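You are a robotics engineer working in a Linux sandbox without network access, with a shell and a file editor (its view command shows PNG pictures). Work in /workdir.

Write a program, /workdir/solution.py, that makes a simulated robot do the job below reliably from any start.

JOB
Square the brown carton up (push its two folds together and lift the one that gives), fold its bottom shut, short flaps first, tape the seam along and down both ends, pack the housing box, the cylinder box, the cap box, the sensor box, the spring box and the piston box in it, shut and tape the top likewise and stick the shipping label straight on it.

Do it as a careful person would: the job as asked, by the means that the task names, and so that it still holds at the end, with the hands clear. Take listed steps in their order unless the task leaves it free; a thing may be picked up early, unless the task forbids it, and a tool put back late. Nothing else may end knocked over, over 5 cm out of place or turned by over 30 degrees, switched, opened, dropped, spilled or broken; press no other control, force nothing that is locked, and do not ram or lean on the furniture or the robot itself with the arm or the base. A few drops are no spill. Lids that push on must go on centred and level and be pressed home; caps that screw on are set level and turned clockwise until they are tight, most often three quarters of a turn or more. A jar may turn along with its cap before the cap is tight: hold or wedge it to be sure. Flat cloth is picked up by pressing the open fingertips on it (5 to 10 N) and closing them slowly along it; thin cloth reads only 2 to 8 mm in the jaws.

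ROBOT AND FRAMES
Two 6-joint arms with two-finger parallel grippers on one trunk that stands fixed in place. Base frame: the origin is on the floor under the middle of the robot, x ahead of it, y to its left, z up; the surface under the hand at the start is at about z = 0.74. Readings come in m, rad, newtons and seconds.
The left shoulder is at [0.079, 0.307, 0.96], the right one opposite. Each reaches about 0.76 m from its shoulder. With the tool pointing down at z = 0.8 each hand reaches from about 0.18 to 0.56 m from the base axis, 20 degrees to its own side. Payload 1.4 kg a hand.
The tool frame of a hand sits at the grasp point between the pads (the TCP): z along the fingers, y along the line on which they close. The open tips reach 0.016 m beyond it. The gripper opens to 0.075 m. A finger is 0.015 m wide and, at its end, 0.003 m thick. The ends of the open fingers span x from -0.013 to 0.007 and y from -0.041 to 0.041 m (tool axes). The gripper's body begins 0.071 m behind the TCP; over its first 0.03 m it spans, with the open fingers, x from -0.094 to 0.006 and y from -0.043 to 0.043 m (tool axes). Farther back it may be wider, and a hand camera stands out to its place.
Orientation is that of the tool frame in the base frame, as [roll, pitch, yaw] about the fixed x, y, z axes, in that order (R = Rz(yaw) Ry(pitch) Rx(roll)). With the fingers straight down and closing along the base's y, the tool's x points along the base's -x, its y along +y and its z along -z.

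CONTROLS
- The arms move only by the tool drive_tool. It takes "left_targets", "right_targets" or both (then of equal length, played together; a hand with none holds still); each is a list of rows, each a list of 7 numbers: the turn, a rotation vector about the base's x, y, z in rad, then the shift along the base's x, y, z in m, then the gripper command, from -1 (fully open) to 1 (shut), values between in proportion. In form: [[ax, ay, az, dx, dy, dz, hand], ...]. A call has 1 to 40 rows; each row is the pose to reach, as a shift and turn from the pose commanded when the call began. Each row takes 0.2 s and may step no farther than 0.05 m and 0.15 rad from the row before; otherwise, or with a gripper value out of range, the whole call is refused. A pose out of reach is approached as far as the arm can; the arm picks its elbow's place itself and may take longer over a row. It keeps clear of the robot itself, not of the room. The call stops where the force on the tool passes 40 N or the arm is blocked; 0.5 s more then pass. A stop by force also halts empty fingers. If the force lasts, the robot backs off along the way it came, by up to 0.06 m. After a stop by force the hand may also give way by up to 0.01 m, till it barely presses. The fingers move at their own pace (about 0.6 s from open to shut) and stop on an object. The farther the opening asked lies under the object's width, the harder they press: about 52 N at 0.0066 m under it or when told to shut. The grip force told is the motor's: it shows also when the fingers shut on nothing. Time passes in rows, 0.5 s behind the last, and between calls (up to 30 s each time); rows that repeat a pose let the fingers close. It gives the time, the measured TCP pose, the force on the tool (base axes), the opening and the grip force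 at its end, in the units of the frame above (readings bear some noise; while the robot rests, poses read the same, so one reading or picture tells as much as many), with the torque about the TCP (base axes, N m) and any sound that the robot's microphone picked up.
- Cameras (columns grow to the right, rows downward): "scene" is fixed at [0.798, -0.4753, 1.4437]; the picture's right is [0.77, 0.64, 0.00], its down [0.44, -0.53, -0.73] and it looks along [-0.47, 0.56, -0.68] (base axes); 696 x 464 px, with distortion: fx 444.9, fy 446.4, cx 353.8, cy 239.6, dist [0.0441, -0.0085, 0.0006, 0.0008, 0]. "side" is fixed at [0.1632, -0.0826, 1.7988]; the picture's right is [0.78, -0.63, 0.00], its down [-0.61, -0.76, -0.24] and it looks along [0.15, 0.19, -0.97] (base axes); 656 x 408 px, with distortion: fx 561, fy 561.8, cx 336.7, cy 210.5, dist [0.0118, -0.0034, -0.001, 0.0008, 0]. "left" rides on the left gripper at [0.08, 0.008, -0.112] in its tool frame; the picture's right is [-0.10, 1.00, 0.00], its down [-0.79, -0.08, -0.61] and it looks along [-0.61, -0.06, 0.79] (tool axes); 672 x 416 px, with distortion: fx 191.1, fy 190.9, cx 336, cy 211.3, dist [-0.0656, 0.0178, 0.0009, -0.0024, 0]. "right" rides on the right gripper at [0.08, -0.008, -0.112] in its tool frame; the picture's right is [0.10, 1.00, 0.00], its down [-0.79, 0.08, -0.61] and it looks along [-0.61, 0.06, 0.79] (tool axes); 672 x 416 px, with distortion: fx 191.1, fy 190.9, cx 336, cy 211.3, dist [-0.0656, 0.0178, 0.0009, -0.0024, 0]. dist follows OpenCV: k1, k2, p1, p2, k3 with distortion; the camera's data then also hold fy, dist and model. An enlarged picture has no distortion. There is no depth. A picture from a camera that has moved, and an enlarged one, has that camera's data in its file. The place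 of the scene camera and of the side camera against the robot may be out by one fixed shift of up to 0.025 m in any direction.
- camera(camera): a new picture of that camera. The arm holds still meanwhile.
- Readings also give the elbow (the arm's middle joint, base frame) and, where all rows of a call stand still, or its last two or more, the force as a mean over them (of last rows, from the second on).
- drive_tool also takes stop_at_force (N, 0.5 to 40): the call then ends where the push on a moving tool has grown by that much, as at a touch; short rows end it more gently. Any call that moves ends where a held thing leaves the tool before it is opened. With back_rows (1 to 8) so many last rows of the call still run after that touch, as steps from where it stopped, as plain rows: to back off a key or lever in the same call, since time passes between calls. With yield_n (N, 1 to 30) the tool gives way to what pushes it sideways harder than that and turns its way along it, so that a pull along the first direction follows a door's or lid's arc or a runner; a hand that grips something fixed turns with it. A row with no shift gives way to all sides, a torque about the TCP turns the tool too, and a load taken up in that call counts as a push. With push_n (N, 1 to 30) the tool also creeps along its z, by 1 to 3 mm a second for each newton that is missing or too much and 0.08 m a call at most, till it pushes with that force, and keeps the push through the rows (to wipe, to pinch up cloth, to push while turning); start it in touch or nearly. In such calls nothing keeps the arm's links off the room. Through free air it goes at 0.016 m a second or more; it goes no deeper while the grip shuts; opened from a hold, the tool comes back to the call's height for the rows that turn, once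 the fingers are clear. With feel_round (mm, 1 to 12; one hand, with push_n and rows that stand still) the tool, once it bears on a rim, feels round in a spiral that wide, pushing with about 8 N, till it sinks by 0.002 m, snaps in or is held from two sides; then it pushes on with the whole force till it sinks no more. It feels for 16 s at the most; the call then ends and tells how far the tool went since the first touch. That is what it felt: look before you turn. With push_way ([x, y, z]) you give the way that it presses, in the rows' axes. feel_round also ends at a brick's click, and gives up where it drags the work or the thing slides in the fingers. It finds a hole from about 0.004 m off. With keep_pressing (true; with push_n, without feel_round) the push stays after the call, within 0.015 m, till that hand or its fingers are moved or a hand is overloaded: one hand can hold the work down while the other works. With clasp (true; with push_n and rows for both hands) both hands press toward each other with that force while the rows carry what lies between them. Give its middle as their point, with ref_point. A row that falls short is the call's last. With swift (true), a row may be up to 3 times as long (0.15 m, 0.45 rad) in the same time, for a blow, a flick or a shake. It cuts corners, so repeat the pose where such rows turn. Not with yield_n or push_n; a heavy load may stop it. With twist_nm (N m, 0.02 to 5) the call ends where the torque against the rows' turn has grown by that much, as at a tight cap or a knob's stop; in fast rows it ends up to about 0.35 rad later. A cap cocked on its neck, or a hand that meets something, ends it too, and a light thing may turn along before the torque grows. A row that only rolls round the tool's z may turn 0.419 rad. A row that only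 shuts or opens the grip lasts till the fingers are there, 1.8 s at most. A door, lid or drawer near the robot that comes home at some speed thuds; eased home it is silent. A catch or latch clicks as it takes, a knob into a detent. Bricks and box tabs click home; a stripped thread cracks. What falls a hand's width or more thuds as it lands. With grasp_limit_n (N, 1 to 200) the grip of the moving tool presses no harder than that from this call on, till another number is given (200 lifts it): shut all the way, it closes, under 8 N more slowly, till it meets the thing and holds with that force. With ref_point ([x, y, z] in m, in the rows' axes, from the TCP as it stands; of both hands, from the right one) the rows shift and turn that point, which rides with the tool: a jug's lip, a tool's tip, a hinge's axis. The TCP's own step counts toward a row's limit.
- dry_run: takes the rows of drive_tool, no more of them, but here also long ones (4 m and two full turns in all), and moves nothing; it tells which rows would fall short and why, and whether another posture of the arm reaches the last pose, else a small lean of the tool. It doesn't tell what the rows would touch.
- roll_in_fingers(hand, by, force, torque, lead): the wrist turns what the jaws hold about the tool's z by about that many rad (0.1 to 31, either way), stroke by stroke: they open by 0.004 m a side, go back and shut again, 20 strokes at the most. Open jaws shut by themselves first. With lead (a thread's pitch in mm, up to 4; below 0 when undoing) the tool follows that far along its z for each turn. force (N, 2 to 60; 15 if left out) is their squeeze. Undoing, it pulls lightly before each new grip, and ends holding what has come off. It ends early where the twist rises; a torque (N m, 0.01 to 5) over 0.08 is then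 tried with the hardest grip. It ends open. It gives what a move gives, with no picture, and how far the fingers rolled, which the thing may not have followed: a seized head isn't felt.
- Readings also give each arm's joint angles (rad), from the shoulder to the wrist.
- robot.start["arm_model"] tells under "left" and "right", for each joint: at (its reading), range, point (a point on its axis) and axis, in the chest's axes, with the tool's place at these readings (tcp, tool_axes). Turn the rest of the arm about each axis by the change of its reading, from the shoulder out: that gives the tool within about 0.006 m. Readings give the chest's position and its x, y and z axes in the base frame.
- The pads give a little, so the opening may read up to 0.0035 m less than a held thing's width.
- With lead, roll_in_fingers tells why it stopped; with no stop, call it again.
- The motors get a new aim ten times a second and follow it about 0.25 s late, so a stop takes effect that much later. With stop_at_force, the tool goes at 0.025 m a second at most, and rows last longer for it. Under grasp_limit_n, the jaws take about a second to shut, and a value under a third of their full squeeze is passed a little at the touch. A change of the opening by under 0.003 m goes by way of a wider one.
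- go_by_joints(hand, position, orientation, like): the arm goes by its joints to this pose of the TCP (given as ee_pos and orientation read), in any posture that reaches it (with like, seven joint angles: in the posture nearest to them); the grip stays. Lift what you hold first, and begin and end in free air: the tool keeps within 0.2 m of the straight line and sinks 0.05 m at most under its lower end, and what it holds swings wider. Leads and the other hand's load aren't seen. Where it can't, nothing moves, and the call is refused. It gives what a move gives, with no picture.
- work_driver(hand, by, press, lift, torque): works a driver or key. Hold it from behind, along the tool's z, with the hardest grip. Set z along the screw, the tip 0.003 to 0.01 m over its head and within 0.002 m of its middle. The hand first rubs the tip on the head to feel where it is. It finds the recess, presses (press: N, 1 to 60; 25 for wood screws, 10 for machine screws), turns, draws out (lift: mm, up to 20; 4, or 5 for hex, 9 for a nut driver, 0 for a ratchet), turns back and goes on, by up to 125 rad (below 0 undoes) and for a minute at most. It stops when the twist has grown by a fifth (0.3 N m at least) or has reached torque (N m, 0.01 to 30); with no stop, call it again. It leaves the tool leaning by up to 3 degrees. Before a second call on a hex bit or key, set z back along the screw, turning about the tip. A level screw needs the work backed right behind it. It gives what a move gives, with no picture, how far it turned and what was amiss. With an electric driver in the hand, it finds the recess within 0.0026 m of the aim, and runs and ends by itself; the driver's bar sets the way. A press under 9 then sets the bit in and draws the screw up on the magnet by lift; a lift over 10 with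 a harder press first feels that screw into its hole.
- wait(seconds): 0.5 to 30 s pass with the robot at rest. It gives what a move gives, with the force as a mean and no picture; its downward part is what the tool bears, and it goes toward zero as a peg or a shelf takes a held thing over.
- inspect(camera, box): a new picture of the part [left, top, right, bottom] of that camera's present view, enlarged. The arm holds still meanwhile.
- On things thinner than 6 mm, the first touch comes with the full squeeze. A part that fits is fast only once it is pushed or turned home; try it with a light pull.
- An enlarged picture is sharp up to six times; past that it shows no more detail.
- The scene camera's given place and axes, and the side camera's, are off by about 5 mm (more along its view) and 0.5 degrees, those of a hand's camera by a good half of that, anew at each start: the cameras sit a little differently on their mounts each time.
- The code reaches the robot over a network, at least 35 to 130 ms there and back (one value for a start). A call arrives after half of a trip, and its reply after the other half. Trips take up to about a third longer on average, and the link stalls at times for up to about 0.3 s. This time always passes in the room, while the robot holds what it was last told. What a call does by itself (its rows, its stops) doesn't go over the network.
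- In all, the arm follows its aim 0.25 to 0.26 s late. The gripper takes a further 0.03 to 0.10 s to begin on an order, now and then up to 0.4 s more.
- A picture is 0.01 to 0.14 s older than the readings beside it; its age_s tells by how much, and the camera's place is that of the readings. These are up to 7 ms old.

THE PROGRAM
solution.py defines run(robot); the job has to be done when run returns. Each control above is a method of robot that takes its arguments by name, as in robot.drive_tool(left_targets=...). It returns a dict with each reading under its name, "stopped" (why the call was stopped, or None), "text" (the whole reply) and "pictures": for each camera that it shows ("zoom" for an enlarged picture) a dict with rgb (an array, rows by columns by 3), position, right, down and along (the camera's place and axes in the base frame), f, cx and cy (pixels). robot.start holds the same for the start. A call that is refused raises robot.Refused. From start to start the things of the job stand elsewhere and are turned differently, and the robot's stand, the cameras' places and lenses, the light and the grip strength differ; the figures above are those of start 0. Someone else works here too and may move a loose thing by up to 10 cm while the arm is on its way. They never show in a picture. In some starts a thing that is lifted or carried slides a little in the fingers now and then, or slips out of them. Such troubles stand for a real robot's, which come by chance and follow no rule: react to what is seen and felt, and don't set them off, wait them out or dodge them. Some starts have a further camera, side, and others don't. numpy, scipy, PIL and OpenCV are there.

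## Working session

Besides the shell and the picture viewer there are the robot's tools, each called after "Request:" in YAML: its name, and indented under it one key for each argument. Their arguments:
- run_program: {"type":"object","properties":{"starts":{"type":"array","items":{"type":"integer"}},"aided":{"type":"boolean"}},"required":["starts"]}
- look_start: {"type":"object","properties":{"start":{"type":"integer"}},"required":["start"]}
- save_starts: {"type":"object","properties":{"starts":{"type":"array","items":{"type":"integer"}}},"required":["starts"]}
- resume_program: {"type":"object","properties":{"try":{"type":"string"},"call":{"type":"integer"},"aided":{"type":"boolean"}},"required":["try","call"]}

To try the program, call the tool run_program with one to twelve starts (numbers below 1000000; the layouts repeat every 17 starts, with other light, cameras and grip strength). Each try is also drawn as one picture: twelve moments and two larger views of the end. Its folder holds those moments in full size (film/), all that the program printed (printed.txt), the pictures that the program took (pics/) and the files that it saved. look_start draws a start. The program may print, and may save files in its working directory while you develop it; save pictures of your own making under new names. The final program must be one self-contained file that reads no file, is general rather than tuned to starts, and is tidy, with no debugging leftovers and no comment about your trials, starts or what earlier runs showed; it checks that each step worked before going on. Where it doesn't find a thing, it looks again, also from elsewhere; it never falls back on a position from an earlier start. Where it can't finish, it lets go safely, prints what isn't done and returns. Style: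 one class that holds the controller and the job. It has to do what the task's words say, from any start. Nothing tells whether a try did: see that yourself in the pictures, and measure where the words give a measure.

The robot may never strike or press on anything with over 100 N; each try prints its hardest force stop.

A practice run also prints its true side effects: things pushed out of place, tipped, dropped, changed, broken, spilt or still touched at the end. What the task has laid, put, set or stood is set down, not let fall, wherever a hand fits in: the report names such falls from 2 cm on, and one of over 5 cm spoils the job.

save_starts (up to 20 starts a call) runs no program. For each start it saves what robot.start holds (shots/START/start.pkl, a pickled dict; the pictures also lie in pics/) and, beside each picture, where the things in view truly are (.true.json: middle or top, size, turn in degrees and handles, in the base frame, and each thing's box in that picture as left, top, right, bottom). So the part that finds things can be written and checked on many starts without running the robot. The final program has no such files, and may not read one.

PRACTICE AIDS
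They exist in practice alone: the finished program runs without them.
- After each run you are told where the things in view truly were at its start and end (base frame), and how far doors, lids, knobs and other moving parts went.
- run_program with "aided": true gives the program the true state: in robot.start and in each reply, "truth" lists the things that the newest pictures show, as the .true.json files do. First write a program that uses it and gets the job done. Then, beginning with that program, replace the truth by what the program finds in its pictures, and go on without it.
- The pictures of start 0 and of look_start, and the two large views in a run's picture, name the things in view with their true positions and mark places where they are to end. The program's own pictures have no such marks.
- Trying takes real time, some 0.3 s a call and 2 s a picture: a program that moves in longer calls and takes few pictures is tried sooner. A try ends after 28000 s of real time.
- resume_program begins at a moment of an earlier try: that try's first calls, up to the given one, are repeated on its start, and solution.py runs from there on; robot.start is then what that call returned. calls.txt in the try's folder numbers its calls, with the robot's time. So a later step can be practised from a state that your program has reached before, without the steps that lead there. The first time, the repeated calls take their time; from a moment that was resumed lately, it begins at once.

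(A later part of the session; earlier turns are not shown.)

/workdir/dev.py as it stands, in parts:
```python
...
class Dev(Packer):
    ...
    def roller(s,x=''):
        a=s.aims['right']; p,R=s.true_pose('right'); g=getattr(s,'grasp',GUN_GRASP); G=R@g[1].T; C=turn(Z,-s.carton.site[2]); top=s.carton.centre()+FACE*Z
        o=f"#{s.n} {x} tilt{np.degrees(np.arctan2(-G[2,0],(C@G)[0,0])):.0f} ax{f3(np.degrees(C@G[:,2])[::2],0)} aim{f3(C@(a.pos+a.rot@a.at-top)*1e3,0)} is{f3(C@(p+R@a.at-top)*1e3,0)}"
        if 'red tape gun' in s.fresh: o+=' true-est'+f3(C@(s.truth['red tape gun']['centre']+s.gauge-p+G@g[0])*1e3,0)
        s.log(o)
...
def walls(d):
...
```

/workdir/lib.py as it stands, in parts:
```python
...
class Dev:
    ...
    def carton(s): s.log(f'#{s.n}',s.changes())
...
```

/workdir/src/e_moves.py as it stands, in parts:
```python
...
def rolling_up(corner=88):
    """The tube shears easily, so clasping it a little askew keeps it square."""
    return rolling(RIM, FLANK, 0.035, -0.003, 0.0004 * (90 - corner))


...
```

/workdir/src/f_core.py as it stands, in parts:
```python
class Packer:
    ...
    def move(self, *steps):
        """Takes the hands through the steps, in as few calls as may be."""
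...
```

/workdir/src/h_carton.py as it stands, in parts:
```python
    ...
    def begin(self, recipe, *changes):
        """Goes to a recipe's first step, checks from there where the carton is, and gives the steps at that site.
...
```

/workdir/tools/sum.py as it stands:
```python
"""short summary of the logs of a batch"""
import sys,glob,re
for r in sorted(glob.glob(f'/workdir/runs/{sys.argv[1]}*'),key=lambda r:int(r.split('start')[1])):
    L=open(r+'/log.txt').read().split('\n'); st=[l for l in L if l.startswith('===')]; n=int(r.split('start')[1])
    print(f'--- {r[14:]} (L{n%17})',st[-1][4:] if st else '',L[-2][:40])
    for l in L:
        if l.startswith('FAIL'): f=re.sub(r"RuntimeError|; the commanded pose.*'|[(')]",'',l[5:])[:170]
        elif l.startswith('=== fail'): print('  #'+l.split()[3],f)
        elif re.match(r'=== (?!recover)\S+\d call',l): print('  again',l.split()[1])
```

Request:
run_program:
  starts: [68,69,71,73,78,80,81,82]
  aided: true

```text
start 68: the program ran to its end; ended at 1254 s after 435 calls; force stops 0; side effects: pk carton back top is still touched; pk carton front top is still touched; picture: runs/085_start68/film.png
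truly, at the start (base frame, m): brown carton middle [0.281, 0.073, 0.742], turned -26.0 degrees; housing box middle [0.398, 0.46, 0.763], turned -86.0 degrees; brown carton inside top [0.263, 0.038, 0.818], turned -26.0 degrees; cylinder box middle [0.402, 0.33, 0.765], turned -91.0 degrees; cap box middle [0.318, 0.458, 0.766], turned -89.0 degrees; sensor box middle [0.322, 0.328, 0.761], turned -85.0 degrees; spring box middle [0.245, 0.455, 0.762], turned -84.0 degrees; piston box middle [0.249, 0.325, 0.763], turned -90.0 degrees; shipping label middle [0.441, -0.294, 0.815], turned -120.0 degrees; brown carton left bottom flap middle [0.214, 0.017, 0.748], turned to 0.0 degrees (shut 90.0, open 0.0); brown carton left wall middle [0.25, 0.089, 0.748], turned to 2.0 degrees (shut 90.0, open 0.0); brown carton front bottom flap middle [0.244, -0.002, 0.742], turned to 0.0 degrees (shut 90.0, open 0.0); order board middle [0.315, 0.389, 0.744], turned -88.0 degrees; brown carton left top flap middle [0.285, 0.161, 0.748], turned to 0.0 degrees (shut 90.0, open 0.0); brown carton front top flap middle [0.318, 0.149, 0.742], turned to 0.0 degrees (shut 90.0, open 0.0); brown carton back bottom flap middle [0.378, -0.068, 0.751], turned to 0.0 degrees (shut 90.0, open 0.0)
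truly, at the end (base frame, m): brown carton middle [0.511, -0.034, 0.787], turned -41.0 degrees; housing box middle [0.523, -0.106, 0.762], turned 137.0 degrees; brown carton inside top [0.46, -0.092, 0.748], turned -41.0 degrees; cylinder box middle [0.481, -0.149, 0.764], turned -42.0 degrees; cap box middle [0.412, -0.085, 0.765], turned -46.0 degrees; sensor box middle [0.455, -0.049, 0.76], turned -42.0 degrees; spring box middle [0.443, -0.117, 0.796], turned 140.0 degrees; piston box middle [0.48, -0.07, 0.79], turned -42.0 degrees; shipping label middle [0.441, -0.294, 0.815], turned -120.0 degrees; brown carton left top flap middle [0.408, -0.044, 0.829], turned to 90.0 degrees (shut 90.0, open 0.0); brown carton left wall middle [0.379, -0.02, 0.787], turned to 87.6 degrees (shut 90.0, open 0.0); brown carton front top flap middle [0.486, -0.063, 0.833], turned to 90.3 degrees (shut 90.0, open 0.0); brown carton back top flap middle [0.439, -0.124, 0.833], turned to 90.3 degrees (shut 90.0, open 0.0); brown carton left bottom flap middle [0.408, -0.044, 0.745], turned to 89.7 degrees (shut 90.0, open 0.0); red tape gun middle [0.24, -0.44, 0.769], turned -83.0 degrees; brown carton back wall middle [0.414, -0.153, 0.787], turned to 92.4 degrees (shut 90.0, open 0.0)
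truly, parts that move: brown carton left bottom flap turns from 90 (shut) to 0 (open) degrees: 0 at the start, -0.6 to 172 on the way, 89.7 at the end; brown carton left wall turns from 90 (shut) to 0 (open) degrees: 2 at the start, 2 to 92.6 on the way, 87.6 at the end; brown carton front bottom flap turns from 90 (shut) to 0 (open) degrees: 0 at the start, 0 to 90.6 on the way, 90 at the end; brown carton left top flap turns from 90 (shut) to 0 (open) degrees: 0 at the start, 0 to 111.6 on the way, 90 at the end; brown carton front top flap turns from 90 (shut) to 0 (open) degrees: 0 at the start, -1.4 to 90.3 on the way, 90.3 at the end; brown carton back bottom flap turns from 90 (shut) to 0 (open) degrees: 0 at the start, -0.4 to 90.5 on the way, 90.2 at the end; brown carton back wall turns from 90 (shut) to 0 (open) degrees: 178 at the start, 45 to 178 on the way, 92.4 at the end; brown carton right bottom flap turns from 90 (shut) to 0 (open) degrees: -0 at the start, -0.1 to 172 on the way, 89.9 at the end

start 69: the program ran to its end; ended at 1329 s after 448 calls; force stops 0; side effects: none; picture: runs/085_start69/film.png
truly, at the start (base frame, m): brown carton middle [0.486, 0.012, 0.742], turned -82.0 degrees; housing box middle [0.51, 0.253, 0.763], turned 175.0 degrees; brown carton inside top [0.447, 0.006, 0.818], turned -82.0 degrees; cylinder box middle [0.381, 0.269, 0.765], turned 170.0 degrees; cap box middle [0.52, 0.332, 0.766], turned 172.0 degrees; sensor box middle [0.391, 0.349, 0.761], turned 176.0 degrees; spring box middle [0.529, 0.405, 0.762], turned 177.0 degrees; piston box middle [0.4, 0.421, 0.763], turned 171.0 degrees; shipping label middle [0.592, -0.372, 0.815], turned -75.0 degrees; brown carton front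 bottom flap middle [0.403, 0.0, 0.742], turned to 0.0 degrees (shut 90.0, open 0.0); brown carton left bottom flap middle [0.402, 0.035, 0.748], turned to 0.0 degrees (shut 90.0, open 0.0); brown carton back bottom flap middle [0.425, -0.148, 0.751], turned to 0.0 degrees (shut 90.0, open 0.0); order board middle [0.453, 0.346, 0.744], turned 173.0 degrees; brown carton right bottom flap middle [0.433, -0.182, 0.744], turned to -0.0 degrees (shut 90.0, open 0.0); brown carton left wall middle [0.481, 0.047, 0.748], turned to 2.0 degrees (shut 90.0, open 0.0); brown carton back wall middle [0.507, -0.136, 0.751], turned to 178.0 degrees (shut 90.0, open 0.0)
truly, at the end (base frame, m): brown carton middle [0.497, -0.114, 0.787], turned -50.0 degrees; housing box middle [0.499, -0.187, 0.762], turned 124.0 degrees; brown carton inside top [0.438, -0.163, 0.748], turned -50.0 degrees; cylinder box middle [0.451, -0.226, 0.764], turned 133.0 degrees; cap box middle [0.39, -0.155, 0.765], turned 129.0 degrees; sensor box middle [0.439, -0.123, 0.76], turned 130.0 degrees; spring box middle [0.419, -0.19, 0.796], turned 132.0 degrees; piston box middle [0.462, -0.145, 0.79], turned 127.0 degrees; shipping label middle [0.413, -0.183, 0.835], turned -140.0 degrees; brown carton back wall middle [0.383, -0.217, 0.787], turned to 92.1 degrees (shut 90.0, open 0.0); brown carton back top flap middle [0.412, -0.192, 0.833], turned to 90.2 degrees (shut 90.0, open 0.0); red tape gun middle [0.388, -0.498, 0.769], turned -75.0 degrees; brown carton right top flap middle [0.486, -0.223, 0.829], turned to 89.9 degrees (shut 90.0, open 0.0); order board middle [0.453, 0.346, 0.744], turned 173.0 degrees; brown carton left top flap middle [0.393, -0.108, 0.829], turned to 89.9 degrees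 (shut 90.0, open 0.0); brown carton back bottom flap middle [0.412, -0.192, 0.742], turned to 90.0 degrees (shut 90.0, open 0.0)
truly, parts that move: brown carton front bottom flap turns from 90 (shut) to 0 (open) degrees: 0 at the start, 0 to 90.7 on the way, 90 at the end; brown carton left bottom flap turns from 90 (shut) to 0 (open) degrees: 0 at the start, 0 to 172 on the way, 89.7 at the end; brown carton back bottom flap turns from 90 (shut) to 0 (open) degrees: 0 at the start, 0 to 90.5 on the way, 90 at the end; brown carton right bottom flap turns from 90 (shut) to 0 (open) degrees: -0 at the start, -0.1 to 172 on the way, 89.7 at the end; brown carton left wall turns from 90 (shut) to 0 (open) degrees: 2 at the start, 2 to 89.9 on the way, 87.9 at the end; brown carton back wall turns from 90 (shut) to 0 (open) degrees: 178 at the start, 46.5 to 178 on the way, 92.1 at the end; brown carton right wall turns from 90 (shut) to 0 (open) degrees: 2 at the start, 2 to 133.5 on the way, 87.9 at the end; brown carton right top flap turns from 90 (shut) to 0 (open) degrees: -0 at the start, -0 to 111.7 on the way, 89.9 at the end

start 71: the program ran to its end; ended at 402 s after 143 calls; force stops 0; side effects: pk carton right is still touched; pk carton back is still touched; pk carton left bottom is still touched; picture: runs/085_start71/film.png
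truly, at the start (base frame, m): housing box middle [0.52, 0.457, 0.763], turned -84.0 degrees; brown carton inside top [0.408, 0.073, 0.818], turned -110.0 degrees; cylinder box middle [0.528, 0.327, 0.765], turned -89.0 degrees; cap box middle [0.44, 0.452, 0.766], turned -87.0 degrees; sensor box middle [0.449, 0.322, 0.761], turned -83.0 degrees; spring box middle [0.367, 0.447, 0.762], turned -82.0 degrees; piston box middle [0.376, 0.317, 0.763], turned -88.0 degrees; shipping label middle [0.601, -0.294, 0.815], turned -72.0 degrees; brown carton back bottom flap middle [0.317, -0.053, 0.751], turned to 0.0 degrees (shut 90.0, open 0.0); brown carton front bottom flap middle [0.367, 0.088, 0.742], turned to 0.0 degrees (shut 90.0, open 0.0); brown carton right bottom flap middle [0.308, -0.087, 0.744], turned to -0.0 degrees (shut 90.0, open 0.0); brown carton left bottom flap middle [0.382, 0.12, 0.748], turned to 0.0 degrees (shut 90.0, open 0.0); brown carton back wall middle [0.396, -0.081, 0.751], turned to 178.0 degrees (shut 90.0, open 0.0); brown carton right wall middle [0.384, -0.114, 0.744], turned to 2.0 degrees (shut 90.0, open 0.0); brown carton left wall middle [0.457, 0.093, 0.748], turned to 2.0 degrees (shut 90.0, open 0.0); order board middle [0.44, 0.383, 0.744], turned -86.0 degrees
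truly, at the end (base frame, m): brown carton middle [0.512, 0.16, 0.742], turned -82.0 degrees; housing box middle [0.518, 0.498, 0.763], turned -78.0 degrees; brown carton inside top [0.473, 0.154, 0.818], turned -82.0 degrees; cylinder box middle [0.544, 0.408, 0.765], turned -94.0 degrees; cap box middle [0.438, 0.492, 0.766], turned -78.0 degrees; sensor box middle [0.463, 0.401, 0.761], turned -95.0 degrees; spring box middle [0.366, 0.459, 0.762], turned -78.0 degrees; piston box middle [0.376, 0.329, 0.763], turned -94.0 degrees; shipping label middle [0.601, -0.294, 0.815], turned -72.0 degrees; brown carton left bottom flap middle [0.418, 0.255, 0.819], turned to 1.2 degrees (shut 90.0, open 0.0); brown carton left wall middle [0.497, 0.267, 0.819], turned to 87.0 degrees (shut 90.0, open 0.0); brown carton right wall middle [0.528, 0.046, 0.818], turned to 87.0 degrees (shut 90.0, open 0.0); brown carton right bottom flap middle [0.449, 0.035, 0.818], turned to 1.0 degrees (shut 90.0, open 0.0); brown carton back wall middle [0.513, 0.153, 0.895], turned to 93.0 degrees (shut 90.0, open 0.0); brown carton left top flap middle [0.576, 0.278, 0.819], turned to 0.6 degrees (shut 90.0, open 0.0); brown carton back bottom flap middle [0.43, 0.141, 0.895], turned to 0.0 degrees (shut 90.0, open 0.0)
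truly, parts that move: brown carton back bottom flap turns from 90 (shut) to 0 (open) degrees: 0 at the start, 0 to 0 on the way, 0 at the end; brown carton front bottom flap turns from 90 (shut) to 0 (open) degrees: 0 at the start, 0 to 0.5 on the way, 0.5 at the end; brown carton right bottom flap turns from 90 (shut) to 0 (open) degrees: -0 at the start, -0 to 1.3 on the way, 1 at the end; brown carton left bottom flap turns from 90 (shut) to 0 (open) degrees: 0 at the start, 0 to 1.3 on the way, 1.2 at the end; brown carton back wall turns from 90 (shut) to 0 (open) degrees: 178 at the start, 47.5 to 178 on the way, 93 at the end; brown carton right wall turns from 90 (shut) to 0 (open) degrees: 2 at the start, 2 to 132.5 on the way, 87 at the end; brown carton left wall turns from 90 (shut) to 0 (open) degrees: 2 at the start, 2 to 91.8 on the way, 87 at the end; brown carton back top flap turns from 90 (shut) to 0 (open) degrees: 0 at the start, 0 to 0.1 on the way, 0.1 at the end

start 73: the program ran to its end; ended at 1574 s after 497 calls; force stops 0; side effects: none; picture: runs/085_start73/film.png
truly, at the start (base frame, m): brown carton middle [0.468, 0.014, 0.742], turned -93.0 degrees; housing box middle [0.559, 0.381, 0.763], turned -103.0 degrees; brown carton inside top [0.429, 0.017, 0.818], turned -93.0 degrees; cylinder box middle [0.526, 0.255, 0.765], turned -108.0 degrees; cap box middle [0.482, 0.401, 0.766], turned -106.0 degrees; sensor box middle [0.449, 0.275, 0.761], turned -102.0 degrees; spring box middle [0.411, 0.42, 0.762], turned -101.0 degrees; piston box middle [0.378, 0.294, 0.763], turned -107.0 degrees; shipping label middle [0.593, -0.413, 0.815], turned -107.0 degrees; brown carton left bottom flap middle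 [0.391, 0.054, 0.748], turned to 0.0 degrees (shut 90.0, open 0.0); order board middle [0.459, 0.337, 0.744], turned -105.0 degrees; brown carton front bottom flap middle [0.385, 0.019, 0.742], turned to 0.0 degrees (shut 90.0, open 0.0); brown carton back bottom flap middle [0.376, -0.13, 0.751], turned to 0.0 degrees (shut 90.0, open 0.0); brown carton left wall middle [0.47, 0.049, 0.748], turned to 2.0 degrees (shut 90.0, open 0.0); brown carton right bottom flap middle [0.378, -0.166, 0.744], turned to -0.0 degrees (shut 90.0, open 0.0); brown carton back wall middle [0.459, -0.135, 0.751], turned to 178.0 degrees (shut 90.0, open 0.0)
truly, at the end (base frame, m): brown carton middle [0.506, -0.082, 0.787], turned -46.0 degrees; housing box middle [0.511, -0.166, 0.762], turned 127.0 degrees; brown carton inside top [0.452, -0.136, 0.748], turned -46.0 degrees; cylinder box middle [0.467, -0.203, 0.764], turned 132.0 degrees; cap box middle [0.396, -0.146, 0.765], turned 134.0 degrees; sensor box middle [0.447, -0.104, 0.759], turned -48.0 degrees; spring box middle [0.431, -0.181, 0.795], turned 139.0 degrees; piston box middle [0.472, -0.122, 0.79], turned -49.0 degrees; shipping label middle [0.43, -0.153, 0.835], turned -136.0 degrees; brown carton back wall middle [0.396, -0.189, 0.787], turned to 89.6 degrees (shut 90.0, open 0.0); brown carton back top flap middle [0.423, -0.162, 0.833], turned to 90.2 degrees (shut 90.0, open 0.0); order board middle [0.459, 0.337, 0.744], turned -105.0 degrees; red tape gun middle [0.44, -0.472, 0.769], turned -66.0 degrees; brown carton right top flap middle [0.503, -0.188, 0.829], turned to 89.9 degrees (shut 90.0, open 0.0); brown carton left top flap middle [0.399, -0.083, 0.829], turned to 89.9 degrees (shut 90.0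, open 0.0); brown carton back bottom flap middle [0.423, -0.162, 0.742], turned to 90.0 degrees (shut 90.0, open 0.0)
truly, parts that move: brown carton left bottom flap turns from 90 (shut) to 0 (open) degrees: 0 at the start, -0.5 to 172 on the way, 89.7 at the end; brown carton front bottom flap turns from 90 (shut) to 0 (open) degrees: 0 at the start, 0 to 90.6 on the way, 90 at the end; brown carton back bottom flap turns from 90 (shut) to 0 (open) degrees: 0 at the start, -0.1 to 90.5 on the way, 90 at the end; brown carton left wall turns from 90 (shut) to 0 (open) degrees: 2 at the start, 2 to 90.8 on the way, 90.4 at the end; brown carton right bottom flap turns from 90 (shut) to 0 (open) degrees: -0 at the start, -0 to 172 on the way, 89.7 at the end; brown carton back wall turns from 90 (shut) to 0 (open) degrees: 178 at the start, 45 to 178 on the way, 89.6 at the end; brown carton right wall turns from 90 (shut) to 0 (open) degrees: 2 at the start, 2 to 135 on the way, 90.4 at the end; brown carton right top flap turns from 90 (shut) to 0 (open) degrees: -0 at the start, -0 to 110.5 on the way, 89.9 at the end

start 78: the program ran to its end; ended at 1795 s after 584 calls; force stops 0; side effects: none; picture: runs/085_start78/film.png
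truly, at the start (base frame, m): housing box middle [0.381, 0.54, 0.763], turned -89.0 degrees; brown carton inside top [0.303, 0.167, 0.818], turned -91.0 degrees; cylinder box middle [0.379, 0.41, 0.765], turned -94.0 degrees; cap box middle [0.301, 0.542, 0.766], turned -92.0 degrees; sensor box middle [0.299, 0.412, 0.761], turned -88.0 degrees; spring box middle [0.228, 0.543, 0.762], turned -87.0 degrees; piston box middle [0.226, 0.413, 0.763], turned -93.0 degrees; shipping label middle [0.48, -0.303, 0.815], turned -110.0 degrees; brown carton back bottom flap middle [0.255, 0.018, 0.751], turned to 0.0 degrees (shut 90.0, open 0.0); brown carton back wall middle [0.339, 0.016, 0.751], turned to 178.0 degrees (shut 90.0, open 0.0); brown carton front bottom flap middle [0.259, 0.168, 0.742], turned to 0.1 degrees (shut 90.0, open 0.0); brown carton back top flap middle [0.423, 0.014, 0.751], turned to 0.0 degrees (shut 90.0, open 0.0); brown carton left bottom flap middle [0.263, 0.203, 0.748], turned to 0.0 degrees (shut 90.0, open 0.0); brown carton left wall middle [0.343, 0.201, 0.748], turned to 2.0 degrees (shut 90.0, open 0.0); brown carton front top flap middle [0.426, 0.164, 0.742], turned to 0.1 degrees (shut 90.0, open 0.0); brown carton left top flap middle [0.423, 0.199, 0.748], turned to 0.0 degrees (shut 90.0, open 0.0)
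truly, at the end (base frame, m): brown carton middle [0.445, 0.058, 0.787], turned -37.0 degrees; housing box middle [0.458, -0.014, 0.762], turned 143.0 degrees; brown carton inside top [0.399, -0.004, 0.748], turned -37.0 degrees; cylinder box middle [0.425, -0.057, 0.764], turned 147.0 degrees; cap box middle [0.349, -0.001, 0.765], turned -40.0 degrees; sensor box middle [0.389, 0.038, 0.76], turned -38.0 degrees; spring box middle [0.228, 0.543, 0.762], turned -87.0 degrees; piston box middle [0.226, 0.413, 0.763], turned -93.0 degrees; shipping label middle [0.48, -0.303, 0.815], turned -110.0 degrees; order board middle [0.295, 0.474, 0.744], turned -91.0 degrees; red tape gun middle [0.301, -0.344, 0.769], turned -75.0 degrees; hose plug middle [0.498, 0.528, 0.746], turned -90.0 degrees; hose plug middle [0.498, 0.557, 0.746], turned 90.0 degrees; hose plug middle [0.498, 0.492, 0.746], turned 90.0 degrees; hose plug middle [0.498, 0.593, 0.746], turned -90.0 degrees; label feeder middle [0.504, -0.312, 0.777], turned -110.0 degrees
truly, parts that move: brown carton back bottom flap turns from 90 (shut) to 0 (open) degrees: 0 at the start, 0 to 90.5 on the way, 90.1 at the end; brown carton back wall turns from 90 (shut) to 0 (open) degrees: 178 at the start, 45 to 178 on the way, 92.1 at the end; brown carton front bottom flap turns from 90 (shut) to 0 (open) degrees: 0.1 at the start, 0.1 to 90.7 on the way, 90.3 at the end; brown carton back top flap turns from 90 (shut) to 0 (open) degrees: 0 at the start, -0.6 to 1.3 on the way, -0.6 at the end; brown carton left bottom flap turns from 90 (shut) to 0 (open) degrees: 0 at the start, -0.4 to 172 on the way, 90 at the end; brown carton left wall turns from 90 (shut) to 0 (open) degrees: 2 at the start, 2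 to 92.1 on the way, 87.9 at the end; brown carton front top flap turns from 90 (shut) to 0 (open) degrees: 0.1 at the start, 0 to 6.9 on the way, 1.1 at the end; brown carton left top flap turns from 90 (shut) to 0 (open) degrees: 0 at the start, -0.3 to 2.6 on the way, -0.3 at the end

start 80: the program ran to its end; ended at 335 s after 120 calls; force stops 0; side effects: none; picture: runs/085_start80/film.png
truly, at the start (base frame, m): brown carton middle [0.396, 0.189, 0.742], turned -81.0 degrees; housing box middle [0.339, 0.531, 0.763], turned 7.0 degrees; brown carton inside top [0.356, 0.183, 0.818], turned -81.0 degrees; cylinder box middle [0.469, 0.542, 0.765], turned 2.0 degrees; cap box middle [0.346, 0.451, 0.766], turned 4.0 degrees; sensor box middle [0.475, 0.462, 0.761], turned 8.0 degrees; spring box middle [0.352, 0.378, 0.762], turned 9.0 degrees; piston box middle [0.482, 0.389, 0.763], turned 3.0 degrees; shipping label middle [0.57, -0.298, 0.815], turned -93.0 degrees; brown carton back bottom flap middle [0.336, 0.028, 0.751], turned to 0.0 degrees (shut 90.0, open 0.0); brown carton right bottom flap middle [0.345, -0.006, 0.744], turned to -0.0 degrees (shut 90.0, open 0.0); brown carton back wall middle [0.418, 0.041, 0.751], turned to 178.0 degrees (shut 90.0, open 0.0); brown carton right wall middle [0.424, 0.006, 0.744], turned to 2.0 degrees (shut 90.0, open 0.0); brown carton front bottom flap middle [0.313, 0.176, 0.742], turned to 0.0 degrees (shut 90.0, open 0.0); order board middle [0.414, 0.452, 0.744], turned 5.0 degrees; brown carton left bottom flap middle [0.311, 0.211, 0.748], turned to 0.0 degrees (shut 90.0, open 0.0)
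truly, at the end (base frame, m): brown carton middle [0.428, 0.249, 0.746], turned -88.0 degrees; housing box middle [0.339, 0.533, 0.763], turned 7.0 degrees; brown carton inside top [0.389, 0.244, 0.823], turned -88.0 degrees; cylinder box middle [0.469, 0.544, 0.765], turned 2.0 degrees; cap box middle [0.346, 0.453, 0.766], turned 4.0 degrees; sensor box middle [0.476, 0.464, 0.761], turned 8.0 degrees; spring box middle [0.353, 0.382, 0.762], turned 7.0 degrees; piston box middle [0.482, 0.392, 0.763], turned 3.0 degrees; shipping label middle [0.57, -0.298, 0.815], turned -93.0 degrees; brown carton left bottom flap middle [0.345, 0.334, 0.825], turned to 0.0 degrees (shut 90.0, open 0.0); brown carton back bottom flap middle [0.346, 0.198, 0.892], turned to 0.1 degrees (shut 90.0, open 0.0); brown carton left wall middle [0.425, 0.337, 0.825], turned to 74.1 degrees (shut 90.0, open 0.0); brown carton right wall middle [0.434, 0.114, 0.814], turned to 74.1 degrees (shut 90.0, open 0.0); brown carton right bottom flap middle [0.354, 0.11, 0.814], turned to -0.0 degrees (shut 90.0, open 0.0); brown carton back wall middle [0.43, 0.202, 0.892], turned to 105.9 degrees (shut 90.0, open 0.0); brown carton right top flap middle [0.513, 0.117, 0.814], turned to -0.0 degrees (shut 90.0, open 0.0)
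truly, parts that move: brown carton back bottom flap turns from 90 (shut) to 0 (open) degrees: 0 at the start, 0 to 0.1 on the way, 0.1 at the end; brown carton right bottom flap turns from 90 (shut) to 0 (open) degrees: -0 at the start, -0 to -0 on the way, -0 at the end; brown carton back wall turns from 90 (shut) to 0 (open) degrees: 178 at the start, 45.9 to 178 on the way, 105.9 at the end; brown carton right wall turns from 90 (shut) to 0 (open) degrees: 2 at the start, 2 to 134.1 on the way, 74.1 at the end; brown carton front bottom flap turns from 90 (shut) to 0 (open) degrees: 0 at the start, 0 to 0.5 on the way, 0.4 at the end; brown carton left bottom flap turns from 90 (shut) to 0 (open) degrees: 0 at the start, 0 to 0 on the way, 0 at the end; brown carton right top flap turns from 90 (shut) to 0 (open) degrees: -0 at the start, -0 to -0 on the way, -0 at the end; brown carton back top flap turns from 90 (shut) to 0 (open) degrees: 0 at the start, 0 to 0.2 on the way, 0.2 at the end

start 81: the program ran to its end; ended at 604 s after 197 calls; force stops 0; side effects: pk carton back bottom is still touched; pk carton front bottom is still touched; picture: runs/085_start81/film.png
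truly, at the start (base frame, m): housing box middle [0.477, 0.444, 0.763], turned -75.0 degrees; brown carton inside top [0.401, 0.046, 0.819], turned -99.0 degrees; cylinder box middle [0.506, 0.317, 0.765], turned -80.0 degrees; cap box middle [0.399, 0.426, 0.766], turned -78.0 degrees; sensor box middle [0.428, 0.299, 0.761], turned -74.0 degrees; spring box middle [0.328, 0.41, 0.762], turned -73.0 degrees; piston box middle [0.357, 0.283, 0.763], turned -79.0 degrees; shipping label middle [0.555, -0.285, 0.815], turned -74.0 degrees; brown carton front bottom flap middle [0.357, 0.053, 0.742], turned to 0.0 degrees (shut 90.0, open 0.0); brown carton back bottom flap middle [0.335, -0.095, 0.751], turned to 0.0 degrees (shut 90.0, open 0.0); brown carton left bottom flap middle [0.367, 0.087, 0.749], turned to 0.0 degrees (shut 90.0, open 0.0); brown carton right bottom flap middle [0.333, -0.13, 0.744], turned to -0.0 degrees (shut 90.0, open 0.0); brown carton back wall middle [0.418, -0.108, 0.751], turned to 178.0 degrees (shut 90.0, open 0.0); brown carton left wall middle [0.446, 0.075, 0.749], turned to 2.0 degrees (shut 90.0, open 0.0); order board middle [0.41, 0.359, 0.744], turned -77.0 degrees; brown carton right wall middle [0.412, -0.143, 0.744], turned to 2.0 degrees (shut 90.0, open 0.0)
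truly, at the end (base frame, m): brown carton middle [0.322, -0.04, 0.861], turned -41.0 degrees; housing box middle [0.477, 0.444, 0.763], turned -75.0 degrees; brown carton inside top [0.372, 0.019, 0.901], turned -41.0 degrees; cylinder box middle [0.506, 0.317, 0.765], turned -80.0 degrees; cap box middle [0.399, 0.426, 0.766], turned -78.0 degrees; sensor box middle [0.428, 0.299, 0.761], turned -74.0 degrees; spring box middle [0.328, 0.41, 0.762], turned -73.0 degrees; piston box middle [0.357, 0.283, 0.763], turned -79.0 degrees; shipping label middle [0.555, -0.285, 0.815], turned -74.0 degrees; brown carton left bottom flap middle [0.315, 0.069, 0.895], turned to 102.1 degrees (shut 90.0, open 0.0); brown carton left wall middle [0.286, 0.093, 0.861], turned to 91.1 degrees (shut 90.0, open 0.0); brown carton back bottom flap middle [0.395, 0.05, 0.906], turned to 90.9 degrees (shut 90.0, open 0.0); brown carton front bottom flap middle [0.347, -0.011, 0.907], turned to 90.5 degrees (shut 90.0, open 0.0); brown carton back wall middle [0.42, 0.079, 0.861], turned to 88.9 degrees (shut 90.0, open 0.0); brown carton left top flap middle [0.286, 0.093, 0.781], turned to -0.0 degrees (shut 90.0, open 0.0); brown carton right bottom flap middle [0.427, -0.029, 0.899], turned to 96.7 degrees (shut 90.0, open 0.0)
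truly, parts that move: brown carton front bottom flap turns from 90 (shut) to 0 (open) degrees: 0 at the start, 0 to 90.5 on the way, 90.5 at the end; brown carton back bottom flap turns from 90 (shut) to 0 (open) degrees: 0 at the start, -0.4 to 91.3 on the way, 90.9 at the end; brown carton left bottom flap turns from 90 (shut) to 0 (open) degrees: 0 at the start, 0 to 172 on the way, 102.1 at the end; brown carton right bottom flap turns from 90 (shut) to 0 (open) degrees: -0 at the start, -0 to 172 on the way, 96.7 at the end; brown carton back wall turns from 90 (shut) to 0 (open) degrees: 178 at the start, 48.3 to 178 on the way, 88.9 at the end; brown carton left wall turns from 90 (shut) to 0 (open) degrees: 2 at the start, 2 to 91.3 on the way, 91.1 at the end; brown carton right wall turns from 90 (shut) to 0 (open) degrees: 2 at the start, 2 to 131.7 on the way, 91.2 at the end; brown carton back top flap turns from 90 (shut) to 0 (open) degrees: -0 at the start, -0 to 0.3 on the way, 0.3 at the end

start 82: the program ran to its end; ended at 488 s after 165 calls; force stops 0; side effects: pk carton left is still touched; picture: runs/085_start82/film.png
truly, at the start (base frame, m): brown carton middle [0.475, 0.023, 0.742], turned -62.0 degrees; housing box middle [0.355, 0.239, 0.763], turned 96.0 degrees; brown carton inside top [0.44, 0.004, 0.818], turned -62.0 degrees; cylinder box middle [0.345, 0.369, 0.765], turned 91.0 degrees; cap box middle [0.435, 0.245, 0.766], turned 93.0 degrees; sensor box middle [0.425, 0.375, 0.761], turned 97.0 degrees; spring box middle [0.508, 0.251, 0.762], turned 98.0 degrees; piston box middle [0.498, 0.38, 0.763], turned 92.0 degrees; shipping label middle [0.636, -0.411, 0.815], turned -91.0 degrees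; order board middle [0.435, 0.313, 0.744], turned 94.0 degrees; brown carton left bottom flap middle [0.388, 0.016, 0.748], turned to 0.0 degrees (shut 90.0, open 0.0); brown carton front bottom flap middle [0.401, -0.017, 0.742], turned to 0.0 degrees (shut 90.0, open 0.0); brown carton left wall middle [0.458, 0.054, 0.748], turned to 2.0 degrees (shut 90.0, open 0.0); brown carton back bottom flap middle [0.472, -0.149, 0.751], turned to 0.0 degrees (shut 90.0, open 0.0); brown carton left top flap middle [0.529, 0.092, 0.748], turned to 0.0 degrees (shut 90.0, open 0.0); brown carton right bottom flap middle [0.492, -0.178, 0.744], turned to -0.0 degrees (shut 90.0, open 0.0)
truly, at the end (base frame, m): brown carton middle [0.42, 0.03, 0.742], turned -77.0 degrees; housing box middle [0.341, 0.296, 0.763], turned 105.0 degrees; brown carton inside top [0.381, 0.022, 0.818], turned -77.0 degrees; cylinder box middle [0.343, 0.388, 0.765], turned 92.0 degrees; cap box middle [0.438, 0.316, 0.766], turned 107.0 degrees; sensor box middle [0.425, 0.405, 0.761], turned 105.0 degrees; spring box middle [0.531, 0.303, 0.762], turned 56.0 degrees; piston box middle [0.499, 0.379, 0.763], turned 92.0 degrees; shipping label middle [0.636, -0.411, 0.815], turned -91.0 degrees; brown carton right wall middle [0.454, -0.12, 0.804], turned to 55.5 degrees (shut 90.0, open 0.0); brown carton left wall middle [0.405, 0.098, 0.807], turned to 55.5 degrees (shut 90.0, open 0.0); brown carton right bottom flap middle [0.376, -0.137, 0.805], turned to 1.0 degrees (shut 90.0, open 0.0); brown carton left bottom flap middle [0.327, 0.08, 0.806], turned to 0.3 degrees (shut 90.0, open 0.0); brown carton left top flap middle [0.483, 0.115, 0.806], turned to 0.3 degrees (shut 90.0,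 open 0.0); brown carton right top flap middle [0.532, -0.102, 0.804], turned to -0.0 degrees (shut 90.0, open 0.0); brown carton back wall middle [0.439, -0.052, 0.869], turned to 124.5 degrees (shut 90.0, open 0.0)
truly, parts that move: brown carton left bottom flap turns from 90 (shut) to 0 (open) degrees: 0 at the start, 0 to 0.3 on the way, 0.3 at the end; brown carton front bottom flap turns from 90 (shut) to 0 (open) degrees: 0 at the start, 0 to 1.1 on the way, 1 at the end; brown carton left wall turns from 90 (shut) to 0 (open) degrees: 2 at the start, 2 to 85.9 on the way, 55.5 at the end; brown carton back bottom flap turns from 90 (shut) to 0 (open) degrees: 0 at the start, -0.3 to 0 on the way, -0.1 at the end; brown carton left top flap turns from 90 (shut) to 0 (open) degrees: 0 at the start, 0 to 0.3 on the way, 0.3 at the end; brown carton right bottom flap turns from 90 (shut) to 0 (open) degrees: -0 at the start, -0 to 1.2 on the way, 1 at the end; brown carton back wall turns from 90 (shut) to 0 (open) degrees: 178 at the start, 45 to 178 on the way, 124.5 at the end; brown carton front top flap turns from 90 (shut) to 0 (open) degrees: 0 at the start, 0 to 0.9 on the way, 0.9 at the end
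```

```bash
cd /workdir && python tools/sum.py 085; for r in runs/085*; do echo $r; grep -h "span\|touch\|tape \[" $r/log.txt | tr -s ' \n' ' '; echo; done
```

```text
--- 085_start68 (L0) fail433 call 433 t=1254 real=1681 cpu=202 STOPPED
  #398 seal-top the right hand cannot reach where it should seal:1871 take:1830 move:1259 drive:45
  #432 seal-top the right hand cannot reach where it should seal:1871 take:1830 move:1259 drive:45
  #433 recover the right hand cannot reach where it should recover:1995 let_go:1991 move:1259 drive:45
--- 085_start69 (L1) park-left-right call 448 t=1329 real=1667 cpu=176 END []
--- 085_start71 (L3) fail141 call 141 t=401 real=570 cpu=55 STOPPED
  again stand_up96
  #108 square_up a fingertip slipped off its fold square_up:1766
  #125 stand_up something holds the right hand back stand_up:1775 perform:1733 move:1261 settle:1276
  #141 stand_up something holds the right hand back stand_up:1775 perform:1733 move:1261 settle:1276
--- 085_start73 (L5) park-left-right call 497 t=1574 real=1927 cpu=229 END []
  #363 seal-top the long flaps did not shut seal:1868
  #402 seal-top the long flaps did not shut seal:1868
--- 085_start78 (L10) fail582 call 582 t=1795 real=1823 cpu=159 STOPPED
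  #288 pack-spring stopped in row 36 left hand: the arm was blocked forearm on something outside pack:1924 take:1824 approach:1708 travel:1387
  #447 pack-spring the spring does not lie still pack:1924 take:1832
  #582 pack-spring stopped in row 24 left hand: the arm was blocked pack:1924 take:1824 approach:1708 travel:1387
--- 085_start80 (L12) fail118 call 118 t=332 real=447 cpu=35 STOPPED
  again stand_up94
  #100 stand_up the carton has moved stand_up:1775 perform:1733 begin:1727
  #109 recover the carton is not as it should be recover:2000 see:1686
  #118 recover the carton is not as it should be recover:2000 see:1686
--- 085_start81 (L13) fail195 call 195 t=591 real=886 cpu=156 STOPPED
  #151 seal-bottom the long flaps did not shut seal:1868
  #173 seal-bottom the long flaps did not shut seal:1868
  #195 seal-bottom the long flaps did not shut seal:1868
--- 085_start82 (L14) fail163 call 163 t=488 real=671 cpu=75 STOPPED
  again stand_up111
  #123 square_up a fingertip slipped off its fold square_up:1766
  #144 square_up a fingertip slipped off its fold square_up:1766
  #163 square_up a fingertip slipped off its fold square_up:1766
runs/085_start68
 touch left -1.6 touch right -4.4 span364 [-109.0 -17.7 1.5] [254.5 -13.8 9.9] span351 [-109.4 -18.1 1.2] [230.8 -3.0 86.8] tape [49 50 52 72 68 68 65 64 25 28 38] min25 
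runs/085_start69
 touch left -0.9 touch right -1.1 span364 [-108.1 -8.5 1.6] [255.4 -10.7 8.8] span354 [-109.1 -7.6 1.6] [236.8 -10.3 78.1] tape [51 48 50 67 63 57 57 56 nan nan nan] min48 tape [40 41 46 67 55 53 58 58 nan nan nan] min40 
runs/085_start71
 touch left -2.8 touch right -3.1 span360 [-104.1 -22.9 1.9] [256.3 -17.9 9.3] span347 [-106.5 -23.2 1.5] [227.2 -1.8 92.8] touch left 7.6 touch right 2.1 span246 [-43.6 -64.5 7.8] [195.4 -33.1 55.6] 
runs/085_start73
 touch left -1.6 touch right -1.0 span362 [-105.9 -9.1 1.8] [255.6 -7.2 10.3] span351 [-106.4 -9.1 1.8] [235.1 -6.0 81.1] tape [63 60 62 86 59 59 58 55 25 25 26] min25 tape [45 48 52 63 59 55 58 56 nan nan nan] min45 
runs/085_start78
 touch left -2.5 touch right -3.3 span361 [-106.6 -9.1 1.7] [254.8 -5.1 8.8] span349 [-107.4 -13.6 1.4] [230.2 8.2 87.0] tape [54 57 57 67 66 65 61 55 50 48 49] min48 
runs/085_start80
 touch left -1.3 touch right -1.3 span361 [-107.5 -3.1 3.1] [253.1 0.6 9.8] span350 [-108.6 -2.6 2.5] [231.2 2.9 85.2] 
runs/085_start81
 touch left -2.3 touch right -2.4 span364 [-107.9 -10.1 1.9] [255.7 -8.9 9.0] span351 [-109.1 -10.3 1.4] [230.9 0.8 86.4] 
runs/085_start82
 touch left -0.7 touch right 0.2 span363 [-108.9 -10.5 3.3] [253.8 -10.8 7.8] span355 [-110.8 -12.3 2.5] [236.3 -11.5 76.2] touch left 17.0 touch right 0.5 span277 [-82.7 7.9 19.2] [193.0 -7.7 44.9] touch left 12.5 touch right -0.2 span274 [-77.5 -12.9 21.9] [196.1 -19.8 38.9] touch left 0.1 touch right -0.4 span262 [-68.9 -19.7 21.9] [192.3 -24.5 35.9] 
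```

```bash
cd /workdir; for s in 71 80 82 69; do echo "-- $s"; awk '/span/{f++} f>=2{print} /=== stand_up[0-9]|=== tuck_b/{exit}' runs/085_start$s/log.txt | grep -v span | cut -c1-200 | head -22; done
```

```text
-- 71
#56 square_ L Re[-17 -22 -33] carton[447 62 742 -109 0]
#57 square_ L R carton[472 101 742 -108 0] lw=84
#58 square_ L R 
   fit4 0.64 [471 98 -108] c83 [0 -2 2 -3] err[0 -2 -1 0]
   fit4W 0.67 [472 99 -108] c83 [1 -2 -1 -3] err[0 -1 -1 0]
=== square_up call 64 t=195 real=291 cpu=26
   fit4 0.65 [472 98 -108] c83 [0 -1 0 -4] err[1 -2 -1 0]
#71 perform L R 
#72 perform Le[-19 -24 3] Re[3 24 22] carton[478 134 818 -99 30] lw=46
#73 perform LF[-11 -4 -3] R carton[497 125 745 -103 2] lw=74
   fit4 0.58 [498 118 -103] c75 [-1 -5 0 -5] err[2 -3 -3 0]
   fit4W 0.58 [498 119 -103] c74 [-1 -6 0 -5] err[2 -2 -3 0]
=== stand_up call 79 t=237 real=351 cpu=33
   fit4 0.58 [498 120 -103] c74 [0 -6 1 -5] err[2 -2 -3 0]
#86 perform L R carton[513 225 749 -99 4] lw=30
#87 perform L R 
#88 perform R 
#89 perform Le[-17 -33 10] Re[0 30 25]F[-8 -3 -1] carton[504 206 748 -95 3] lw=42
#90 perform LF[-9 -3 -4] R 
   fit4W 0.51 [502 194 -96] c47 [-2 -4 3 -6] err[-1 -3 1 -1]
=== stand_up96 call 96 t=277 real=402 cpu=39
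-- 80
#55 square_ L Re[-3 -17 -31]F[5 2 2] 
#56 square_ L R carton[392 214 742 -85 0] lw=86
#57 square_ L R 
   fit4 0.76 [386 217 -84] c85 [0 -2 0 3] err[0 -2 0 1]
=== square_up call 63 t=195 real=283 cpu=23
   fit4 0.60 [386 217 -84] c85 [-1 -3 0 3] err[0 -3 0 1]
#70 perform L R 
#71 perform Le[-9 -27 10] Re[-9 28 22] carton[400 210 742 -85 0] lw=79
#72 perform L R 
   fit4 0.80 [394 212 -84] c80 [0 -2 0 3] err[0 -2 0 1]
=== stand_up call 78 t=225 real=322 cpu=24
   fit4 0.67 [393 213 -85] c81 [-2 -2 1 3] err[-1 -1 0 0]
#85 perform L R carton[401 214 742 -85 0]
#86 perform R 
#87 perform Le[-9 -21 7] Re[-11 24 16] carton[406 241 808 -85 25] lw=53
#88 perform LF[-3 -6 -2] R carton[428 249 746 -88 2] lw=74
   fit4 0.52 [423 239 -88] c78 [1 -3 -1 4] err[0 -8 -2 0]
   fit4W 0.57 [422 250 -88] c73 [-1 -5 -1 4] err[0 -3 -4 0]
=== stand_up94 call 94 t=256 real=372 cpu=30
-- 82
#71 square_ L Re[-2 -6 -8]F[-1 -1 6] op0.4 carton[414 -7 742 -72 0]
#72 square_ L RF[-9 1 -2] op0.4 carton[411 13 742 -73 0] lw=86
#73 square_ L RF[-9 0 -3] op0.4 
   fit4 0.71 [425 14 -73] c84 [-1 0 1 1] err[1 -1 0 0]
   fit4W 0.72 [425 14 -73] c84 [-1 1 0 0] err[1 -1 0 0]
=== square_up call 79 t=248 real=346 cpu=40
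   fit4 0.67 [424 14 -73] c84 [-1 0 1 0] err[1 -1 0 0]
#86 perform L R 
#87 perform L R 
#88 perform Le[5 -18 16] Re[-15 18 5] carton[401 66 798 -69 18] lw=51
#89 perform LF[-4 -3 -3] RF[-7 1 -2] carton[415 67 746 -69 2] lw=73
   fit4W 0.53 [431 63 -70] c74 [-2 -3 -2 4] err[1 0 -3 -1]
=== stand_up call 95 t=289 real=397 cpu=46
   fit4 0.46 [429 64 -69] c74 [-3 -5 -2 4] err[-1 1 -3 0]
#102 perform L Re[1 0 4] carton[411 152 749 -73 3] lw=34
#103 perform L Re[2 0 4] 
#104 perform Le[7 -22 20] Re[-22 26 10] lw=46
#105 perform L RF[-8 -1 -3] 
   fit4 0.51 [431 134 -73] c50 [0 -4 -1 7] err[1 -9 -1 -1]
   fit4W 0.52 [431 133 -73] c50 [-1 -3 -1 7] err[2 -10 0 -1]
=== stand_up111 call 111 t=331 real=458 cpu=52
-- 69
#71 square_ L Re[-5 -15 -22] carton[439 -5 742 -91 0]
#72 square_ L RF[8 1 0] carton[446 59 742 -92 0] lw=85
#73 square_ L R 
   fit4 0.74 [451 53 -92] c85 [3 -2 -3 5] err[0 -2 0 0]
=== square_up call 79 t=230 real=315 cpu=34
   fit4 0.75 [452 56 -93] c85 [0 -2 -3 5] err[1 0 0 -1]
#86 perform LF[7 2 -2] R 
#87 perform L R 
#88 perform L 
#89 perform Le[-10 -18 4] Re[-3 19 12] carton[394 65 862 -66 90] lw=57
#90 perform L R carton[394 61 861 -67 90] lw=63
   fit4 0.61 [473 54 -69] c64 [-1 -1 1 -1] err[-2 1 0 -2]
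   fit4W 0.73 [475 53 -68] c64 [-1 0 -1 1] err[0 -1 0 0]
=== stand_up call 96 t=262 real=356 cpu=40
   plan tucking pinchin m12 [409 26 -82] 5s
   fit4 0.84 [475 53 -67] c63 [-2 0 -1 -1] err[0 -1 0 0]
#103 perform L op2.6 R op2.5 
#104 perform LF[-5 2 -5] R carton[326 14 861 -80 90] lw=90
   fit4 0.70 [408 25 -81] c90 [-2 0 -1 -1] err[1 2 0 0]
   fit4W 0.70 [408 25 -81] c90 [-2 0 -1 -1] err[1 2 0 0]
   fit4W 0.48 [407 22 -80] c86 [0 0 -2 0] err[1 -2 0 0]
   fit4 0.83 [407 24 -81] c89 [-1 1 -1 -2] err[0 1 0 -1]
```

```bash
cd /workdir && for s in 68 73 78 81; do echo "-- $s"; awk '/span/{f++} f>=2{print} /=== stand_up/{exit}' runs/085_start$s/log.txt | grep  "carton\[\|lw=" | cut -c1-200 | head -22; done; cat > solution.py <<'E'
import sys; sys.path.insert(0,'/workdir')
from dev import *
def run(robot):
    d=Dev(robot,f'/workdir/runs/085_start{os.getcwd().split("start")[1]}/state_square_up.pkl')
    S=d.begin(rolling_up(d.carton.corner)); d.move(*S[:3]); walls(d); d.roller(); d.chunk=4
    d.move(*S[3:5])
E
```

```text
-- 68
#72 square_ L Re[-2 -12 -11]F[-3 -4 8] carton[331 90 742 -90 0]
#73 square_ L R carton[333 130 742 -92 0] lw=86
#91 perform Le[-4 -4 0]F[1 7 -2] Re[-1 4 3]F[0 -6 0] carton[255 135 874 -92 85]
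#92 perform L R carton[251 135 861 -92 90]
-- 73
#55 square_ L Re[-4 -16 -19] carton[474 4 742 -92 0]
#56 square_ L R carton[479 57 742 -94 0] lw=86
#73 perform Le[-4 -4 -1]F[-2 6 1] Re[-2 3 -1]F[-5 -7 1] carton[402 67 863 -93 82]
#74 perform LF[-8 -2 -3] R carton[397 69 861 -94 90]
-- 78
#56 square_ L Re[-5 -21 -29]F[-5 -7 2] carton[345 160 742 -90 0]
#57 square_ L R carton[349 222 742 -91 0] lw=85
#72 perform Le[-2 -6 2]F[0 4 1] R carton[271 223 884 -90 88]
#73 perform L R carton[266 222 861 -89 90]
-- 81
#71 square_ L Re[-13 -19 -28] carton[373 53 742 -98 0]
#72 square_ L R carton[387 80 742 -94 0] lw=86
#89 perform Le[-7 -3 -2]F[-6 4 -2] RF[0 -5 0] carton[307 84 875 -92 90] lw=88
#90 perform L R carton[307 85 861 -93 90]
```

Request:
resume_program:
  try: "085_start80"
  call: 63
  aided: true

```text
start 80: the program ran to its end; ended at 218 s after 17 calls; force stops 0; side effects: pk carton right is still touched; pk carton left is still touched; picture: runs/086_start80/film.png
truly, at the start (base frame, m): brown carton middle [0.396, 0.189, 0.742], turned -81.0 degrees; housing box middle [0.339, 0.531, 0.763], turned 7.0 degrees; brown carton inside top [0.356, 0.183, 0.818], turned -81.0 degrees; cylinder box middle [0.469, 0.542, 0.765], turned 2.0 degrees; cap box middle [0.346, 0.451, 0.766], turned 4.0 degrees; sensor box middle [0.475, 0.462, 0.761], turned 8.0 degrees; spring box middle [0.352, 0.378, 0.762], turned 9.0 degrees; piston box middle [0.482, 0.389, 0.763], turned 3.0 degrees; shipping label middle [0.57, -0.298, 0.815], turned -93.0 degrees; brown carton back bottom flap middle [0.336, 0.028, 0.751], turned to 0.0 degrees (shut 90.0, open 0.0); brown carton right bottom flap middle [0.345, -0.006, 0.744], turned to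 -0.0 degrees (shut 90.0, open 0.0); brown carton back wall middle [0.418, 0.041, 0.751], turned to 178.0 degrees (shut 90.0, open 0.0); brown carton right wall middle [0.424, 0.006, 0.744], turned to 2.0 degrees (shut 90.0, open 0.0); brown carton front bottom flap middle [0.313, 0.176, 0.742], turned to 0.0 degrees (shut 90.0, open 0.0); order board middle [0.414, 0.452, 0.744], turned 5.0 degrees; brown carton left bottom flap middle [0.311, 0.211, 0.748], turned to 0.0 degrees (shut 90.0, open 0.0)
truly, at the end (base frame, m): brown carton middle [0.308, 0.213, 0.859], turned -69.0 degrees; housing box middle [0.339, 0.531, 0.763], turned 7.0 degrees; brown carton inside top [0.354, 0.237, 0.929], turned -69.0 degrees; cylinder box middle [0.469, 0.542, 0.765], turned 2.0 degrees; cap box middle [0.346, 0.452, 0.766], turned 4.0 degrees; sensor box middle [0.475, 0.462, 0.761], turned 8.0 degrees; spring box middle [0.352, 0.379, 0.762], turned 9.0 degrees; piston box middle [0.481, 0.39, 0.763], turned 3.0 degrees; shipping label middle [0.57, -0.298, 0.815], turned -93.0 degrees; brown carton right bottom flap middle [0.382, 0.102, 0.973], turned to -0.0 degrees (shut 90.0, open 0.0); brown carton right wall middle [0.418, 0.11, 0.901], turned to 69.2 degrees (shut 90.0, open 0.0); brown carton left wall middle [0.337, 0.318, 0.885], turned to 69.2 degrees (shut 90.0, open 0.0); brown carton left bottom flap middle [0.302, 0.31, 0.956], turned to 0.0 degrees (shut 90.0, open 0.0); brown carton right top flap middle [0.452, 0.118, 0.83], turned to -0.0 degrees (shut 90.0, open 0.0); brown carton left top flap middle [0.372, 0.325, 0.813], turned to 0.9 degrees (shut 90.0, open 0.0); brown carton back bottom flap middle [0.409, 0.207, 1.002], turned to 0.1 degrees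 (shut 90.0, open 0.0)
truly, parts that move: brown carton back bottom flap turns from 90 (shut) to 0 (open) degrees: 0 at the start, 0 to 0.1 on the way, 0.1 at the end; brown carton right bottom flap turns from 90 (shut) to 0 (open) degrees: -0 at the start, -0 to -0 on the way, -0 at the end; brown carton back wall turns from 90 (shut) to 0 (open) degrees: 178 at the start, 45.9 to 178 on the way, 93.8 at the end; brown carton right wall turns from 90 (shut) to 0 (open) degrees: 2 at the start, 2 to 134.1 on the way, 69.2 at the end; brown carton front bottom flap turns from 90 (shut) to 0 (open) degrees: 0 at the start, 0 to 0.5 on the way, 0.5 at the end; brown carton left bottom flap turns from 90 (shut) to 0 (open) degrees: 0 at the start, 0 to 0 on the way, 0 at the end; brown carton right top flap turns from 90 (shut) to 0 (open) degrees: -0 at the start, -0 to -0 on the way, -0 at the end; brown carton back top flap turns from 90 (shut) to 0 (open) degrees: 0 at the start, 0 to 0.1 on the way, 0.1 at the end
```

```bash
cd /workdir && cat runs/086*/log.txt
```

```text
   fit4 0.64 [386 218 -84] c85 [-1 -3 0 3] err[-1 -3 0 1]
#70 move L R 
#70 L[-10 -37 -6] F[-1 1 0] R[3 -36 0] F[2 -1 1] z818 t-0 c86 4
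#71 L[-1 -42 -3] F[2 -3 0] R[0 -34 2] F[2 -1 1] z818 t-0 c87 4
#72 L[-1 -43 -3] F[-6 0 0] R[-1 -35 3] F[8 -3 0] z818 t0 c86 4
#73 L[0 -42 1] F[-7 0 0] R[-1 -35 3] F[10 -4 -1] z822 t2 c87 4
#74 L[0 -41 0] F[-6 1 -2] R[-1 -35 3] F[8 -5 -1] z836 t8 c87 4
#75 L[1 -42 1] F[-6 -2 -3] R[-1 -35 3] F[7 -4 -2] z848 t16 c87 4
#76 L[0 -42 1] F[-7 -1 -1] R[-1 -36 3] F[5 -1 -2] z862 t25 c86 4
#77 L[1 -41 1] F[-3 -1 -2] R[-1 -36 3] F[4 -1 -2] z874 t35 c87 4
#78 L[1 -41 5] F[-5 -1 -2] R[-1 -36 5] F[5 -1 -2] z888 t48 c85 3
#79 L[0 -23 49] F[-4 0 -1] R[-1 -35 0] F[4 2 0] z898 t61 c70 3
#80 L[-1 -23 49] F[-3 0 0] R[-1 -36 0] F[4 2 1] z898 t61 c69 3
```

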